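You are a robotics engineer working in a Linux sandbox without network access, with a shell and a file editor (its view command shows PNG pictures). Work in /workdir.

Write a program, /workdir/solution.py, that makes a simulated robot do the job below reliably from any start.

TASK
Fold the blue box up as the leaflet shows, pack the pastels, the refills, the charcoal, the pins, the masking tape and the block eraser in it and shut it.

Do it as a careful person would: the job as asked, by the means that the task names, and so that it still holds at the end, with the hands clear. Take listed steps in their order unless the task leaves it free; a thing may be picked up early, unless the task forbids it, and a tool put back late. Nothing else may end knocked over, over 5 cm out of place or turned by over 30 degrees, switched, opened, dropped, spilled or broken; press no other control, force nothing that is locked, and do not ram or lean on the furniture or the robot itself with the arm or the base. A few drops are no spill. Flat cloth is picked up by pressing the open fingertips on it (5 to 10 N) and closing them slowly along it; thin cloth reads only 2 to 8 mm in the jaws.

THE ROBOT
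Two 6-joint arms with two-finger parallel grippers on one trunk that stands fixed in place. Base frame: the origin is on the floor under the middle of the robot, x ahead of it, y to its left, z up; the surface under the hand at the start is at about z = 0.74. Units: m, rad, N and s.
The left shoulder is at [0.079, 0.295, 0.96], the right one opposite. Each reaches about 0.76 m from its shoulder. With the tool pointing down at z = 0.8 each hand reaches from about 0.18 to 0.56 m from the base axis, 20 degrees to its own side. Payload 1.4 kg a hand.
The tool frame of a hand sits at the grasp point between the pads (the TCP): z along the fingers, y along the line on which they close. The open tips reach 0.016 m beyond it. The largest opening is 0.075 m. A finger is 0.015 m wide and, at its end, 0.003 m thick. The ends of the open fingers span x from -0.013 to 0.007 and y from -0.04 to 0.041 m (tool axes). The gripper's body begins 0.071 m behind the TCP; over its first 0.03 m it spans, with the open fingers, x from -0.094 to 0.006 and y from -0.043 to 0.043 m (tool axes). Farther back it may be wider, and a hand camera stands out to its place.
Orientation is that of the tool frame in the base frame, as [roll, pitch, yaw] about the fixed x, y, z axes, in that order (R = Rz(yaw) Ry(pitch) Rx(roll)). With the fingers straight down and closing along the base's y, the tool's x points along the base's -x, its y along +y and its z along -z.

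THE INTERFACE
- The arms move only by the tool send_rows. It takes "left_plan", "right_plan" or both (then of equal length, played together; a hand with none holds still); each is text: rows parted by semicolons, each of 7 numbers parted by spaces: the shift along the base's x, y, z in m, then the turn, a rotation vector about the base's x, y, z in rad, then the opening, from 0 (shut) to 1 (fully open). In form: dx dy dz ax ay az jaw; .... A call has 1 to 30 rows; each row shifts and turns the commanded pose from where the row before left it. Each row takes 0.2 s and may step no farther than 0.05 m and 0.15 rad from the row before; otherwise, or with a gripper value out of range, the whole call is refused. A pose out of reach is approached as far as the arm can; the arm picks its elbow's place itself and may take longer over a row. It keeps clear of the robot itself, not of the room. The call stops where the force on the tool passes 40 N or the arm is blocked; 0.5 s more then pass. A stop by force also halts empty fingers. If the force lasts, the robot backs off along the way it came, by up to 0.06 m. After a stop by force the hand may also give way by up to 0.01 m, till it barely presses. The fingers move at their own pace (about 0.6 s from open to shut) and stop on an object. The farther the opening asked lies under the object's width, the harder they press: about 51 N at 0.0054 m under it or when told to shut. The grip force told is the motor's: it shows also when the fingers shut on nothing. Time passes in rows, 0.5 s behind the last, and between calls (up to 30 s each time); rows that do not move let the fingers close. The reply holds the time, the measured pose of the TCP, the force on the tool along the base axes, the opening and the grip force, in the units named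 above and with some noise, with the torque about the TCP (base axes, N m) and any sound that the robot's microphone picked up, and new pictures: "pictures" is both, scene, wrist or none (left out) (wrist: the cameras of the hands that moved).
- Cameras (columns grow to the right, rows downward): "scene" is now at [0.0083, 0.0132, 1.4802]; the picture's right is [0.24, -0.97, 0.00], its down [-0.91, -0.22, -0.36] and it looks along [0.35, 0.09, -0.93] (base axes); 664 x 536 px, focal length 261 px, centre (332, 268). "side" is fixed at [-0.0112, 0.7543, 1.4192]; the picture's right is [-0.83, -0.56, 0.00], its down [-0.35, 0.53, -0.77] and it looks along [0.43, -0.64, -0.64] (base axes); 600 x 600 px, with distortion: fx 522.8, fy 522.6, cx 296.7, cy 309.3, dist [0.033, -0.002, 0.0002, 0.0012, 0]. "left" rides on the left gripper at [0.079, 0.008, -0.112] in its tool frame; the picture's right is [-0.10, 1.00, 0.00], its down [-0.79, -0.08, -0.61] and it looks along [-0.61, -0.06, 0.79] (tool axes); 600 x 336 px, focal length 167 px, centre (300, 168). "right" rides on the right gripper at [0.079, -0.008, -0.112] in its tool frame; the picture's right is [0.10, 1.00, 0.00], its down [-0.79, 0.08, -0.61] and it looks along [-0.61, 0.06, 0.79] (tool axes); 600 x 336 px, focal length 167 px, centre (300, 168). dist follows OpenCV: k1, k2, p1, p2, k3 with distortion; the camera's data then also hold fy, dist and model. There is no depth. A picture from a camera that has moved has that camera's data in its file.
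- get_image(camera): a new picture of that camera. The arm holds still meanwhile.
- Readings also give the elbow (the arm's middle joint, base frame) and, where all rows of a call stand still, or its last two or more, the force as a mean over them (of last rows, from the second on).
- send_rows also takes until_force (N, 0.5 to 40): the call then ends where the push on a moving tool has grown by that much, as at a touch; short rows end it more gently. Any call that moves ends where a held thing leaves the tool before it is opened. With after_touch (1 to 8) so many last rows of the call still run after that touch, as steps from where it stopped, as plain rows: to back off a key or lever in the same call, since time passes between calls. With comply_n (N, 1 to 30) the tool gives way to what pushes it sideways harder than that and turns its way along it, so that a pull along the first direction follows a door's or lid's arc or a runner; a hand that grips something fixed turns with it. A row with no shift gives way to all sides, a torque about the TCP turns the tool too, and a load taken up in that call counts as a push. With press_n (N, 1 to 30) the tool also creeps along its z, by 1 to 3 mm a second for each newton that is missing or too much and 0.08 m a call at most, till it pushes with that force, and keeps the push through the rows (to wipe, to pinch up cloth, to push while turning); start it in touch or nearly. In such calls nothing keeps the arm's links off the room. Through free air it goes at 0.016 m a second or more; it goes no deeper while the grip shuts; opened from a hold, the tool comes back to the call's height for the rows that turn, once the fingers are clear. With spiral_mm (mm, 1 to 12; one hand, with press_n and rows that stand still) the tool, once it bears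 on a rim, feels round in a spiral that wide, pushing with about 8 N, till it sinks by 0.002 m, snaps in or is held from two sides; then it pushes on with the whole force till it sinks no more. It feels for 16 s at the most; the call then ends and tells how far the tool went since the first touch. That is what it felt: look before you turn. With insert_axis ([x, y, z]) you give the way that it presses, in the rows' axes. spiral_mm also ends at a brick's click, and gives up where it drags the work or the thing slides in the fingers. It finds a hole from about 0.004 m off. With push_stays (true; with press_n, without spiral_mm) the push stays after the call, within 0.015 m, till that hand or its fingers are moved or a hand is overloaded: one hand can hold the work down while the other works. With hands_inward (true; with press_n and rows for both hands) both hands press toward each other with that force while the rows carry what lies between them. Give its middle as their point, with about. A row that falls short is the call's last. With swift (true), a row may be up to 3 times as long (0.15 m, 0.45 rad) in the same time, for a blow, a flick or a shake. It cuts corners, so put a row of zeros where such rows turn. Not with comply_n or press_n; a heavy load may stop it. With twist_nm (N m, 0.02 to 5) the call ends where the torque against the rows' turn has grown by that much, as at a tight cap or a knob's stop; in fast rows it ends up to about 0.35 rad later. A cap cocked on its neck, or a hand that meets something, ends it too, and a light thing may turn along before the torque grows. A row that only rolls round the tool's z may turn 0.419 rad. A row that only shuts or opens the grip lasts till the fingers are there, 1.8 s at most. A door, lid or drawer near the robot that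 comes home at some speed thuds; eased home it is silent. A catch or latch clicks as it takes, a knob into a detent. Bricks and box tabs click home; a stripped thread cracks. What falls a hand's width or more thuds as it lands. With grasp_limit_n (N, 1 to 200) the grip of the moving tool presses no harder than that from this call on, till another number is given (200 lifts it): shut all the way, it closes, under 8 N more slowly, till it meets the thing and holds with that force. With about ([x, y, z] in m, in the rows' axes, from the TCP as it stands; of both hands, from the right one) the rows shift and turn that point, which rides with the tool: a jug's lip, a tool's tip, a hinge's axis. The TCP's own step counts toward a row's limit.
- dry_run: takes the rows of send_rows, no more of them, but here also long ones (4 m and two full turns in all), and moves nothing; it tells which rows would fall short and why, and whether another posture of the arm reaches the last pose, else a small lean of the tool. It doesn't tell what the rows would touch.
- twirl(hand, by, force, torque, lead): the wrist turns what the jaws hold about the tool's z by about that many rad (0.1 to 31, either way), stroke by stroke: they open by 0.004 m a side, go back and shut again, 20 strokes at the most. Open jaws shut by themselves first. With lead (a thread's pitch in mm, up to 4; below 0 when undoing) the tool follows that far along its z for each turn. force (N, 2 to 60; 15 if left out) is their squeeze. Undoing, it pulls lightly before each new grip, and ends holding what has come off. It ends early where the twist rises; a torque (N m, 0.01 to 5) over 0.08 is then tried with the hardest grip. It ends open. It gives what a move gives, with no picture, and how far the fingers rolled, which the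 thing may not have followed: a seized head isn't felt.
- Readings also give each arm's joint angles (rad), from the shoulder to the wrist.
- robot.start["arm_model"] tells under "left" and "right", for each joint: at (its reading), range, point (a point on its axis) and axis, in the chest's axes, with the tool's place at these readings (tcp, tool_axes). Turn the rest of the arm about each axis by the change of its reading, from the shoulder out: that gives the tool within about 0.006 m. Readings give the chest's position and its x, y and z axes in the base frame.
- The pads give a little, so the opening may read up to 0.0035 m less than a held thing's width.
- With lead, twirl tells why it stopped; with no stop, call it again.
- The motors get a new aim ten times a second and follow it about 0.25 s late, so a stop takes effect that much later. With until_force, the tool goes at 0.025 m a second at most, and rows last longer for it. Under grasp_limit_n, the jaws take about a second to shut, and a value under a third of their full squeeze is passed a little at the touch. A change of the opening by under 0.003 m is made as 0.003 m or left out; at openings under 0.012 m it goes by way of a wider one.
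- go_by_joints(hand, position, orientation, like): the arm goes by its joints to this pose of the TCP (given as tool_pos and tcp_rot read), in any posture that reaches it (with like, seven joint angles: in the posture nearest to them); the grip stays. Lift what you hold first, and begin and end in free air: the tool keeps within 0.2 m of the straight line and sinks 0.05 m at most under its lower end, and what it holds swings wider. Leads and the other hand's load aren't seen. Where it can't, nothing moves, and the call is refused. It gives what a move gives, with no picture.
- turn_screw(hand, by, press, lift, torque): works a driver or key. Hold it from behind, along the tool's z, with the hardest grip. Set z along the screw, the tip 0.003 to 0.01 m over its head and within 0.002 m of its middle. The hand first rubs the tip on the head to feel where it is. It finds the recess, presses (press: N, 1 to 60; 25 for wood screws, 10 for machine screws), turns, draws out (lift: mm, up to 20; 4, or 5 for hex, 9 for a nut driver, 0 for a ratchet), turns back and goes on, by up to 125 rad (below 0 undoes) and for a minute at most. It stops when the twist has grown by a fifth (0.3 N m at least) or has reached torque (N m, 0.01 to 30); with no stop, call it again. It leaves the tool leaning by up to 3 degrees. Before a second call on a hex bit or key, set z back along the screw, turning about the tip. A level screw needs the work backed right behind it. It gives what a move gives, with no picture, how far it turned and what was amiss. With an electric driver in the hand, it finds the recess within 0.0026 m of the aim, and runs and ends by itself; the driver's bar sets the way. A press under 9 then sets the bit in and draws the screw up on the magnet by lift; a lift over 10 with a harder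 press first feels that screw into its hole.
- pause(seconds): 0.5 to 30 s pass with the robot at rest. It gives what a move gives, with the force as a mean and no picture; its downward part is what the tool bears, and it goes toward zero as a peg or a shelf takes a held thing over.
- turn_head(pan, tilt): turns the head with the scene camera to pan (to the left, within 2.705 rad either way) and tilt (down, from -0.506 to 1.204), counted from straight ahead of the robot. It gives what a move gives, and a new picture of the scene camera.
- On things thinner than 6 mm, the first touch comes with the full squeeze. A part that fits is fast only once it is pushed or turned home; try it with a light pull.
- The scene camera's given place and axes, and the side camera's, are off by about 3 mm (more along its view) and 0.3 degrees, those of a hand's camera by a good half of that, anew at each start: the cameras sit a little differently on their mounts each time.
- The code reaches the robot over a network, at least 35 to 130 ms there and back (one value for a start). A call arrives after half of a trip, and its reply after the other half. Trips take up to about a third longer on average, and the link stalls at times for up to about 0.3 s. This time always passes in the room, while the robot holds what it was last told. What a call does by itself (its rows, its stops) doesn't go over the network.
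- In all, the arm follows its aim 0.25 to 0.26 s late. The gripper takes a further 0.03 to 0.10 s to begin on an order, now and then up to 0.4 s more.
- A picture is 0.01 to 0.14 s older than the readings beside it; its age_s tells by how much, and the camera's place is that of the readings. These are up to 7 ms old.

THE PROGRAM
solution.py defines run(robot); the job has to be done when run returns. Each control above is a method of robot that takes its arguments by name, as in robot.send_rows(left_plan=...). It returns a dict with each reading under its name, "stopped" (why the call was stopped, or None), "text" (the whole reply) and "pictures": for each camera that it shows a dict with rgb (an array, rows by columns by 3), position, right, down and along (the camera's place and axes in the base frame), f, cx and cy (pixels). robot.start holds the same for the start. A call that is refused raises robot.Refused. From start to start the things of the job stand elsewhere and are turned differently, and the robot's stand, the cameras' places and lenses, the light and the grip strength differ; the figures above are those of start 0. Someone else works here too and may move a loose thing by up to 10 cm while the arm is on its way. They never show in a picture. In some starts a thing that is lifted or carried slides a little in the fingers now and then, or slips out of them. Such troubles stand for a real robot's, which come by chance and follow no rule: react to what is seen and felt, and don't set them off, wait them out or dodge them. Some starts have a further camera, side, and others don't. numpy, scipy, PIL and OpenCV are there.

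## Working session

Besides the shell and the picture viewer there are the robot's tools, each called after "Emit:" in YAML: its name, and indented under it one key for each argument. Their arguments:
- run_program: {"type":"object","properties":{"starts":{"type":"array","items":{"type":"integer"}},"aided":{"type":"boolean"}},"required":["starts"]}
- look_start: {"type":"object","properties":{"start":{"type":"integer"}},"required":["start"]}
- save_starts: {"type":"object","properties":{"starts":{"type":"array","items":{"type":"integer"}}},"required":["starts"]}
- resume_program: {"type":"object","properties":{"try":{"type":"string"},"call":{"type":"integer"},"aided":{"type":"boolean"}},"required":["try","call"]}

Start 0 reads:
time_s: 0.0
left_tool_pos: [0.3327, 0.2142, 0.9538]
left_tcp_rot: [-3.138, 0.005, 3.133]
left_ft_force: [0.1, 0.5, 0.0]
left_wrist_torque: [-0.04, 0.01, -0.05]
left_finger_gap: 0.075
left_grip_force: 0.1
left_joint angles: [0.265, 0.211, 0.0, 1.695, 1.229, 1.569, 0.257]
left_elbow: [0.133, 0.2801, 1.2179]
right_tool_pos: [0.2761, -0.4405, 0.9525]
right_tcp_rot: [-3.14, -0.012, 3.133]
right_ft_force: [0.1, 0.0, -0.1]
right_wrist_torque: [-0.03, -0.04, 0.03]
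right_finger_gap: 0.075
right_grip_force: 0.1
right_joint angles: [-0.494, 0.105, 0.0, 1.826, 1.22, 1.578, -0.485]
right_elbow: [0.1018, -0.3229, 1.223]
chest position: [0.0001, -0.0, 0.96]
chest axes: [[1.0, 0.0004, 0.0], [-0.0004, 1.0, 0.0], [0.0, 0.0, 1.0]]
head pan, tilt: [0.237, 1.201]
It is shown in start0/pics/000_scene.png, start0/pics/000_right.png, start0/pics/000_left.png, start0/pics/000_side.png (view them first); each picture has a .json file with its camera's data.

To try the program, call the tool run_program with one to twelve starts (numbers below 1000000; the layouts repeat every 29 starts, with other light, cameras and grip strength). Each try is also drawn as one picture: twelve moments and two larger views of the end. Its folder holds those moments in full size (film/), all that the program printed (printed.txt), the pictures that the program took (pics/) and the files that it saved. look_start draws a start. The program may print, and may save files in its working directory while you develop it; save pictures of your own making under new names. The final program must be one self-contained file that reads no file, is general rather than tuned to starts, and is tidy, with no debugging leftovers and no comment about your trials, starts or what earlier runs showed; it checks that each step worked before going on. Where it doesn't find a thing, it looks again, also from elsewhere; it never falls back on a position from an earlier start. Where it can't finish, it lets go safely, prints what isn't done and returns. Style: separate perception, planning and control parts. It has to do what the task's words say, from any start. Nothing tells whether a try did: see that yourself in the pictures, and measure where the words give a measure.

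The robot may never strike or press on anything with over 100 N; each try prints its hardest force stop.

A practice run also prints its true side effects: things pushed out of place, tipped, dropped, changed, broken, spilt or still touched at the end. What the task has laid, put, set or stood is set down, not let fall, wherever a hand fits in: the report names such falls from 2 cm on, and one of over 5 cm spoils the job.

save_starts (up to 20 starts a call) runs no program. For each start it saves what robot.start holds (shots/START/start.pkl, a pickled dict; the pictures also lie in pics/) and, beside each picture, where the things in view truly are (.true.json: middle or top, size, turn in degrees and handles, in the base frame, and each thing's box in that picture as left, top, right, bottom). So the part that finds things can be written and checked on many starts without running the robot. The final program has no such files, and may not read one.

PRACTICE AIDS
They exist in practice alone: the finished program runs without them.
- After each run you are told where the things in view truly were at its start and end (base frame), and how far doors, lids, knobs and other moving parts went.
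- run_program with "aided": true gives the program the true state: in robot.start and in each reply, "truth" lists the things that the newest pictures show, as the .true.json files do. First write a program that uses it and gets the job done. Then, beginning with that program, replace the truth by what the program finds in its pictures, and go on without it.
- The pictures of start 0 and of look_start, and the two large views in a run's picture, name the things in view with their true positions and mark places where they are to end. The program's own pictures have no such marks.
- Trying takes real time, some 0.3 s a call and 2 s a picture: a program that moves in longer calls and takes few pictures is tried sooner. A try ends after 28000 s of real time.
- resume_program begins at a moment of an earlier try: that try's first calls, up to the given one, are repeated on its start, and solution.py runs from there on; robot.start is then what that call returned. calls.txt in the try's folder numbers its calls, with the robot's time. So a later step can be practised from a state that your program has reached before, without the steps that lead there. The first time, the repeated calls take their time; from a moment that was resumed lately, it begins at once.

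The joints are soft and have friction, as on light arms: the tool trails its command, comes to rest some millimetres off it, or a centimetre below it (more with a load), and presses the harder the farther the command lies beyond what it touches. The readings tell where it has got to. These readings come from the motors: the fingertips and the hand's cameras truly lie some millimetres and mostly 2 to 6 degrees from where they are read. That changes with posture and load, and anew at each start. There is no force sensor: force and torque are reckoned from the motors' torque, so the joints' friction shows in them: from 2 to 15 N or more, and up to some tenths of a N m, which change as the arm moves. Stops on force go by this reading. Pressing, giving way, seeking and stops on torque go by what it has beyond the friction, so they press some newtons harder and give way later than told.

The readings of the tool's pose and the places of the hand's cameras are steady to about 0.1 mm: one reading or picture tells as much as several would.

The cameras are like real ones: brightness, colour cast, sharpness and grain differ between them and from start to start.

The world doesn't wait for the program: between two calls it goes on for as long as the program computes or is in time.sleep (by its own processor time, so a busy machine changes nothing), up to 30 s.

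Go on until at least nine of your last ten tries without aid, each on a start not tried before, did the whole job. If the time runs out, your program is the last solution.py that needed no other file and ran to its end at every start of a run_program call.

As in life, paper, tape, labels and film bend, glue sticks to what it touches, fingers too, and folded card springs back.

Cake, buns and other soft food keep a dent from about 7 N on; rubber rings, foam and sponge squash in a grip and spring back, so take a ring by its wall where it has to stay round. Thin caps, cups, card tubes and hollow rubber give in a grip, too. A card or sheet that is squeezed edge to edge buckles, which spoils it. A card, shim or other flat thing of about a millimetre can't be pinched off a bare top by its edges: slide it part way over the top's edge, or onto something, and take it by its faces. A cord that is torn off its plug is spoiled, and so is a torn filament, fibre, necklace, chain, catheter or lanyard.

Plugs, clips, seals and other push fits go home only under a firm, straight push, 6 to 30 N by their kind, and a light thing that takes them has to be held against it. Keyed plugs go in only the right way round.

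```bash
cd /workdir; ls -laR . | head -50; nproc; free -g; python3 -V; pip list 2>/dev/null
```

```text
.:
total 16
drwxr-xr-x  4 agent agent 4096 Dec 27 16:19 .
drwxr-xr-x 22 root  root  4096 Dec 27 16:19 ..
drwxr-xr-x  2 agent agent 4096 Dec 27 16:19 pics
drwxr-xr-x  3 agent agent 4096 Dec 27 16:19 start0

./pics:
total 8
drwxr-xr-x 2 agent agent 4096 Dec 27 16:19 .
drwxr-xr-x 4 agent agent 4096 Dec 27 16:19 ..

./start0:
total 12
drwxr-xr-x 3 agent agent 4096 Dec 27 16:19 .
drwxr-xr-x 4 agent agent 4096 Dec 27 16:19 ..
drwxr-xr-x 2 agent agent 4096 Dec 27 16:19 pics

./start0/pics:
total 1588
drwxr-xr-x 2 agent agent   4096 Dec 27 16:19 .
drwxr-xr-x 3 agent agent   4096 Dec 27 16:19 ..
-rw-r--r-- 1 agent agent    198 Jan  1  1970 000_left.json
-rw-r--r-- 1 agent agent 281320 Jan  1  1970 000_left.png
-rw-r--r-- 1 agent agent    198 Jan  1  1970 000_right.json
-rw-r--r-- 1 agent agent 274224 Jan  1  1970 000_right.png
-rw-r--r-- 1 agent agent    197 Jan  1  1970 000_scene.json
-rw-r--r-- 1 agent agent 510348 Jan  1  1970 000_scene.png
-rw-r--r-- 1 agent agent    275 Jan  1  1970 000_side.json
-rw-r--r-- 1 agent agent 531674 Jan  1  1970 000_side.png
2
               total        used        free      shared  buff/cache   available
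Mem:               3           0           3           0           0           3
Swap:              0           0           0
Python 3.13.15
```

View /workdir/start0/pics/000_scene.png

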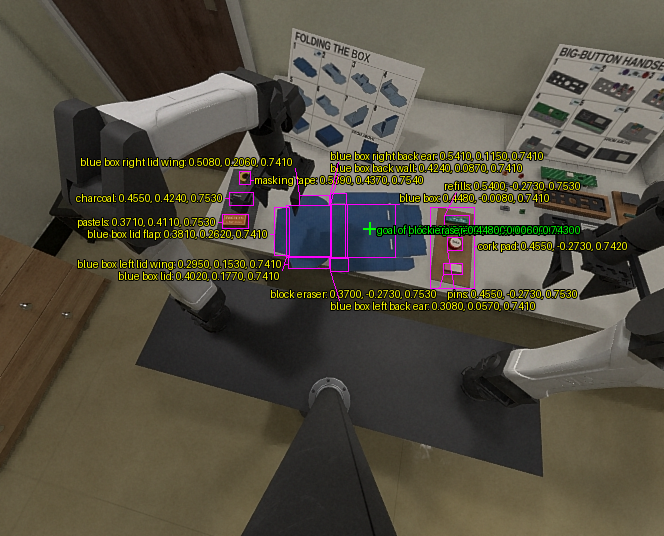

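View /workdir/start0/pics/000_side.png

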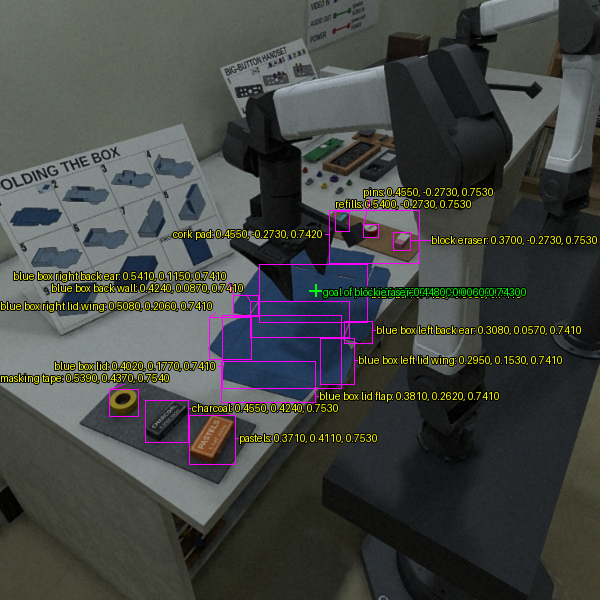

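View /workdir/start0/pics/000_left.png

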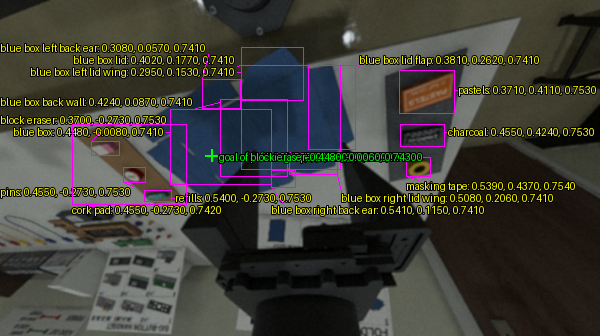

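View /workdir/start0/pics/000_right.png

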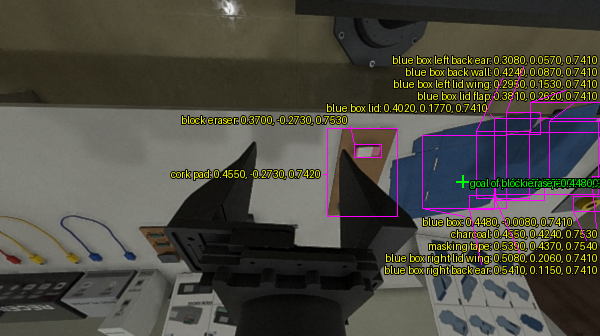

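Emit:
save_starts:
  starts: [0,1,2,3,4,5,6,7,8,9,10,11,12,13,14,15,16,17,18,19]

```text
shots/0: start.pkl, pics/000_scene.true.json, pics/000_right.true.json, pics/000_left.true.json, pics/000_side.true.json
shots/1: start.pkl, pics/000_scene.true.json, pics/000_right.true.json, pics/000_left.true.json, pics/000_side.true.json
shots/2: start.pkl, pics/000_scene.true.json, pics/000_right.true.json, pics/000_left.true.json, pics/000_side.true.json
shots/3: start.pkl, pics/000_scene.true.json, pics/000_right.true.json, pics/000_left.true.json, pics/000_side.true.json
shots/4: start.pkl, pics/000_scene.true.json, pics/000_right.true.json, pics/000_left.true.json, pics/000_side.true.json
shots/5: start.pkl, pics/000_scene.true.json, pics/000_right.true.json, pics/000_left.true.json, pics/000_side.true.json
shots/6: start.pkl, pics/000_scene.true.json, pics/000_right.true.json, pics/000_left.true.json, pics/000_side.true.json
shots/7: start.pkl, pics/000_scene.true.json, pics/000_right.true.json, pics/000_left.true.json, pics/000_side.true.json
shots/8: start.pkl, pics/000_scene.true.json, pics/000_right.true.json, pics/000_left.true.json, pics/000_side.true.json
shots/9: start.pkl, pics/000_scene.true.json, pics/000_right.true.json, pics/000_left.true.json, pics/000_side.true.json
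shots/10: start.pkl, pics/000_scene.true.json, pics/000_right.true.json, pics/000_left.true.json, pics/000_side.true.json
shots/11: start.pkl, pics/000_scene.true.json, pics/000_right.true.json, pics/000_left.true.json, pics/000_side.true.json
shots/12: start.pkl, pics/000_scene.true.json, pics/000_right.true.json, pics/000_left.true.json, pics/000_side.true.json
shots/13: start.pkl, pics/000_scene.true.json, pics/000_right.true.json, pics/000_left.true.json, pics/000_side.true.json
shots/14: start.pkl, pics/000_scene.true.json, pics/000_right.true.json, pics/000_left.true.json, pics/000_side.true.json
shots/15: start.pkl, pics/000_scene.true.json, pics/000_right.true.json, pics/000_left.true.json, pics/000_side.true.json
shots/16: start.pkl, pics/000_scene.true.json, pics/000_right.true.json, pics/000_left.true.json, pics/000_side.true.json
shots/17: start.pkl, pics/000_scene.true.json, pics/000_right.true.json, pics/000_left.true.json, pics/000_side.true.json
shots/18: start.pkl, pics/000_scene.true.json, pics/000_right.true.json, pics/000_left.true.json, pics/000_side.true.json
shots/19: start.pkl, pics/000_scene.true.json, pics/000_right.true.json, pics/000_left.true.json, pics/000_side.true.json
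```

```bash
cd /workdir; cat start0/pics/*.json; python3 -c "
import numpy, scipy, cv2, PIL; print(numpy.__version__, scipy.__version__, cv2.__version__, PIL.__version__)"; python3 -c "import matplotlib" ; python3 -c "import mujoco"; which gcc g++
```

```text
{"position": [0.2528, 0.222, 1.0656], "right": [0.1059, 0.9944, -0.0027], "down": [0.7822, -0.0816, 0.6176], "along": [0.6139, -0.0675, -0.7865], "f": 167.4, "cx": 300.0, "cy": 168.0, "age_s": 0.03}{"position": [0.1988, -0.4476, 1.066], "right": [-0.0889, 0.996, -0.0005], "down": [0.7948, 0.0712, 0.6026], "along": [0.6003, 0.0533, -0.7981], "f": 167.4, "cx": 300.0, "cy": 168.0, "age_s": 0.027}{"position": [0.0083, 0.0132, 1.4802], "right": [0.2356, -0.9719, 0.0], "down": [-0.9058, -0.2196, -0.3624], "along": [0.3522, 0.0854, -0.932], "f": 261.0, "cx": 332.0, "cy": 268.0, "age_s": 0.034}{"position": [-0.0112, 0.7543, 1.4192], "right": [-0.8316, -0.5554, 0.0], "down": [-0.3527, 0.5281, -0.7724], "along": [0.429, -0.6423, -0.6351], "f": 522.8, "cx": 296.7, "cy": 309.3, "fy": 522.6, "dist": [0.033, -0.002, 0.0002, 0.0012, 0], "model": "radial", "age_s": 0.051}2.3.5 1.16.1 4.12.0 12.3.0Traceback (most recent call last):
  File "<string>", line 1, in <module>
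    import matplotlib
ModuleNotFoundError: No module named 'matplotlib'
which: no gcc in (/usr/local/sbin:/usr/local/bin:/usr/sbin:/usr/bin:/sbin:/bin)
which: no g++ in (/usr/local/sbin:/usr/local/bin:/usr/sbin:/usr/bin:/sbin:/bin)
```

Emit:
save_starts:
  starts: [20,21,22,23,24,25,26,27,28]

```text
shots/20: start.pkl, pics/000_scene.true.json, pics/000_right.true.json, pics/000_left.true.json, pics/000_side.true.json
shots/21: start.pkl, pics/000_scene.true.json, pics/000_right.true.json, pics/000_left.true.json, pics/000_side.true.json
shots/22: start.pkl, pics/000_scene.true.json, pics/000_right.true.json, pics/000_left.true.json, pics/000_side.true.json
shots/23: start.pkl, pics/000_scene.true.json, pics/000_right.true.json, pics/000_left.true.json, pics/000_side.true.json
shots/24: start.pkl, pics/000_scene.true.json, pics/000_right.true.json, pics/000_left.true.json, pics/000_side.true.json
shots/25: start.pkl, pics/000_scene.true.json, pics/000_right.true.json, pics/000_left.true.json, pics/000_side.true.json
shots/26: start.pkl, pics/000_scene.true.json, pics/000_right.true.json, pics/000_left.true.json, pics/000_side.true.json
shots/27: start.pkl, pics/000_scene.true.json, pics/000_right.true.json, pics/000_left.true.json, pics/000_side.true.json
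shots/28: start.pkl, pics/000_scene.true.json, pics/000_right.true.json, pics/000_left.true.json, pics/000_side.true.json
```

```bash
cd /workdir; ls shots/0/pics; cat shots/0/pics/000_scene.true.json; python3 -c "
import pickle
s=pickle.load(open('shots/0/start.pkl','rb'))
for k,v in s.items():
    if k=='pictures':
        for c,p in v.items(): print(c,{a:(b if a!='rgb' else b.shape) for a,b in p.items()})
    else: print(k,repr(v))
"
```

```text
000_left.json
000_left.png
000_left.true.json
000_right.json
000_right.png
000_right.true.json
000_scene.json
000_scene.png
000_scene.true.json
000_side.json
000_side.png
000_side.true.json
{"time_s": 0.0, "things": [{"name": "blue box", "centre": [0.448, -0.008, 0.741], "size": [0.193, 0.148, 0.003], "yaw": 14.0, "tilt": 0, "foot_top_z": [0.74, 0.743], "box": [345, 204, 395, 257]}, {"name": "pastels", "centre": [0.371, 0.411, 0.753], "size": [0.072, 0.04, 0.017], "yaw": -77.0, "tilt": 0, "foot_top_z": [0.745, 0.762], "box": [222, 214, 248, 228]}, {"name": "blue box inside", "top": [0.448, -0.006, 0.743], "size": [0.166, 0.111], "yaw": 14.0}, {"name": "refills", "centre": [0.54, -0.273, 0.753], "size": [0.07, 0.02, 0.016], "yaw": 94.0, "tilt": 0, "foot_top_z": [0.745, 0.761], "box": [444, 215, 469, 226]}, {"name": "charcoal", "centre": [0.455, 0.424, 0.753], "size": [0.068, 0.028, 0.016], "yaw": -87.0, "tilt": 0, "foot_top_z": [0.745, 0.761], "box": [229, 192, 253, 205]}, {"name": "pins", "centre": [0.455, -0.273, 0.753], "size": [0.04, 0.04, 0.017], "yaw": 84.0, "tilt": 0, "foot_top_z": [0.745, 0.762], "box": [447, 237, 462, 250]}, {"name": "masking tape", "centre": [0.539, 0.437, 0.754], "size": [0.041, 0.041, 0.018], "yaw": -78.0, "tilt": 0, "foot_top_z": [0.745, 0.763], "box": [239, 171, 250, 184]}, {"name": "block eraser",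 "centre": [0.37, -0.273, 0.753], "size": [0.052, 0.022, 0.016], "yaw": 93.0, "tilt": 0, "foot_top_z": [0.745, 0.761], "box": [443, 263, 462, 274]}, {"name": "blue box lid flap", "centre": [0.381, 0.262, 0.741], "handles": [[0.378, 0.274, 0.741]], "moves": "turns", "axis": [0.97, 0.24, 0.0], "pivot": [0.385, 0.244, 0.741], "now": 0.0, "shut_open": [90.0, 0.0], "box": [274, 207, 289, 255]}, {"name": "blue box left lid wing", "centre": [0.295, 0.153, 0.741], "handles": [[0.279, 0.16, 0.741]], "moves": "turns", "axis": [-0.24, 0.97, 0.0], "pivot": [0.313, 0.155, 0.741], "now": 0.0, "shut_open": [90.0, 0.0], "box": [288, 256, 329, 268]}, {"name": "blue box lid", "centre": [0.402, 0.177, 0.741], "moves": "turns", "axis": [0.97, 0.24, 0.0], "pivot": [0.419, 0.11, 0.741], "now": 0.0, "shut_open": [90.0, 0.0], "box": [286, 205, 331, 257]}, {"name": "blue box back wall", "centre": [0.424, 0.087, 0.741], "moves": "turns", "axis": [0.97, 0.24, 0.0], "pivot": [0.43, 0.064, 0.741], "now": -0.0, "shut_open": [90.0, 0.0], "box": [330, 204, 347, 257]}, {"name": "blue box left back ear", "centre": [0.308, 0.057, 0.741], "handles": [[0.312, 0.079, 0.741]], "moves": "turns", "axis": [0.97, 0.24, 0.0], "pivot": [0.314, 0.031, 0.741], "now": 0.0, "shut_open": [90.0, 0.0], "box": [330, 258, 348, 271]}, {"name": "blue box right lid wing", "centre": [0.508, 0.206, 0.741], "handles": [[0.518, 0.22, 0.741]], "moves": "turns", "axis": [0.24, -0.97, 0.0], "pivot": [0.491, 0.199, 0.741], "now": 0.0, "shut_open": [90.0, 0.0], "box": [299, 195, 329, 205]}, {"name": "blue box right back ear", "centre": [0.541, 0.115, 0.741], "handles": [[0.532, 0.134, 0.741]], "moves": "turns", "axis": [0.97, 0.24, 0.0], "pivot": [0.548, 0.09, 0.741], "now": 0.0, "shut_open": [90.0, 0.0], "box": [330, 193, 346, 204]},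 {"name": "cork pad", "centre": [0.455, -0.273, 0.742], "size": [0.116, 0.26, 0.005], "yaw": 90.0, "tilt": 0, "foot_top_z": [0.74, 0.745], "box": [430, 207, 474, 288]}]}stopped None
text 'time_s: 0.0\nleft_tool_pos: [0.3327, 0.2142, 0.9538]\nleft_tcp_rot: [-3.138, 0.005, 3.133]\nleft_ft_force: [0.1, 0.5, 0.0]\nleft_wrist_torque: [-0.04, 0.01, -0.05]\nleft_finger_gap: 0.075\nleft_grip_force: 0.1\nleft_joint angles: [0.265, 0.211, 0.0, 1.695, 1.229, 1.569, 0.257]\nleft_elbow: [0.133, 0.2801, 1.2179]\nright_tool_pos: [0.2761, -0.4405, 0.9525]\nright_tcp_rot: [-3.14, -0.012, 3.133]\nright_ft_force: [0.1, 0.0, -0.1]\nright_wrist_torque: [-0.03, -0.04, 0.03]\nright_finger_gap: 0.075\nright_grip_force: 0.1\nright_joint angles: [-0.494, 0.105, 0.0, 1.826, 1.22, 1.578, -0.485]\nright_elbow: [0.1018, -0.3229, 1.223]\nchest position: [0.0001, -0.0, 0.96]\nchest axes: [[1.0, 0.0004, 0.0], [-0.0004, 1.0, 0.0], [0.0, 0.0, 1.0]]\nhead pan, tilt: [0.237, 1.201]'
time_s 0.0
left_tool_pos [0.3327, 0.2142, 0.9538]
left_tcp_rot [-3.138, 0.005, 3.133]
left_ft_force [0.1, 0.5, 0.0]
left_wrist_torque [-0.04, 0.01, -0.05]
left_finger_gap 0.075
left_grip_force 0.1
left_joint angles [0.265, 0.211, 0.0, 1.695, 1.229, 1.569, 0.257]
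left_elbow [0.133, 0.2801, 1.2179]
right_tool_pos [0.2761, -0.4405, 0.9525]
right_tcp_rot [-3.14, -0.012, 3.133]
right_ft_force [0.1, 0.0, -0.1]
right_wrist_torque [-0.03, -0.04, 0.03]
right_finger_gap 0.075
right_grip_force 0.1
right_joint angles [-0.494, 0.105, 0.0, 1.826, 1.22, 1.578, -0.485]
right_elbow [0.1018, -0.3229, 1.223]
chest position [0.0001, -0.0, 0.96]
chest axes [[1.0, 0.0004, 0.0], [-0.0004, 1.0, 0.0], [0.0, 0.0, 1.0]]
head pan, tilt [0.237, 1.201]
scene {'position': array([0.0083, 0.0132, 1.4802]), 'right': array([ 0.2356, -0.9719,  0.    ]), 'down': array([-0.9058, -0.2196, -0.3624]), 'along': array([ 0.3522,  0.0854, -0.932 ]), 'f': 261.0, 'cx': 332.0, 'cy': 268.0, 'age_s': 0.034, 'rgb': (536, 664, 3)}
right {'position': array([ 0.1988, -0.4476,  1.066 ]), 'right': array([-8.89e-02,  9.96e-01, -5.00e-04]), 'down': array([0.7948, 0.0712, 0.6026]), 'along': array([ 0.6003,  0.0533, -0.7981]), 'f': 167.4, 'cx': 300.0, 'cy': 168.0, 'age_s': 0.027, 'rgb': (336, 600, 3)}
left {'position': array([0.2528, 0.222 , 1.0656]), 'right': array([ 0.1059,  0.9944, -0.0027]), 'down': array([ 0.7822, -0.0816,  0.6176]), 'along': array([ 0.6139, -0.0675, -0.7865]), 'f': 167.4, 'cx': 300.0, 'cy': 168.0, 'age_s': 0.03, 'rgb': (336, 600, 3)}
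side {'position': array([-0.0112,  0.7543,  1.4192]), 'right': array([-0.8316, -0.5554,  0.    ]), 'down': array([-0.3527,  0.5281, -0.7724]), 'along': array([ 0.429 , -0.6423, -0.6351]), 'f': 522.8, 'cx': 296.7, 'cy': 309.3, 'fy': 522.6, 'dist': array([ 0.033 , -0.002 ,  0.0002,  0.0012,  0.    ]), 'model': 'radial', 'age_s': 0.051, 'rgb': (600, 600, 3)}
arm_model {'left': {'at': [0.26512, 0.21153, 0.0, 1.69384, 1.22924, 1.56835, 0.25674], 'range': [[-2.58309, 3.01942], [-1.53589, 2.05949], [0.0, 0.0], [0.03491, 3.05433], [-1.53589, 1.53589], [0.03491, 3.10669], [-2.05949, 2.05949]], 'point': [[0.06, 0.3, -0.0409], [0.0793, 0.2947, 0.0], [0.0793, 0.2947, 0.0], [0.1328, 0.2802, 0.2581], [0.3751, 0.2144, 0.2343], [0.4138, 0.204, 0.1606], [0.3759, 0.2142, 0.125]], 'axis': [[0.0, 0.0, -1.0], [0.2619, 0.9651, 0.0], [0.0, 0.0, 0.0], [0.2619, 0.9651, 0.0], [0.2619, 0.9651, 0.0], [0.9651, -0.2619, 0.0069], [-0.0061, 0.0042, 1.0]], 'slides': [False, False, False, False, False, False, False], 'tcp': [0.3327, 0.214, -0.0063], 'tool_axes': [[-0.9999, 0.0084, -0.0061], [0.0084, 1.0, -0.0041], [0.0061, -0.0042, -1.0]]}, 'right': {'at': [-0.49323, 0.10507, 0.0, 1.82561, 1.22051, 1.57848, -0.48468], 'range': [[-2.58309, 3.01942], [-1.53589, 2.05949], [0.0, 0.0], [0.03491, 3.05433], [-1.53589, 1.53589], [0.03491, 3.10669], [-2.05949, 2.05949]], 'point': [[0.06, -0.3, -0.0409], [0.0776, -0.3094, 0.0], [0.0776, -0.3094, 0.0], [0.102, -0.3226, 0.2625], [0.3226, -0.4411, 0.2324], [0.3568, -0.4595, 0.158], [0.3215, -0.4409, 0.1231]], 'axis': [[0.0, 0.0, 1.0], [0.4735, 0.8808, 0.0], [0.0, 0.0, 0.0], [0.4735, 0.8808, 0.0], [0.4735, 0.8808, 0.0], [-0.8808, 0.4734, 0.0097], [-0.0122, -0.0023, -0.9999]], 'slides': [False, False, False, False, False, False, False], 'tcp': [0.276, -0.4408, -0.0074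], 'tool_axes': [[-0.9999, 0.0086, 0.0122], [0.0086, 1.0, -0.0024], [-0.0122, -0.0023, -0.9999]]}}
```

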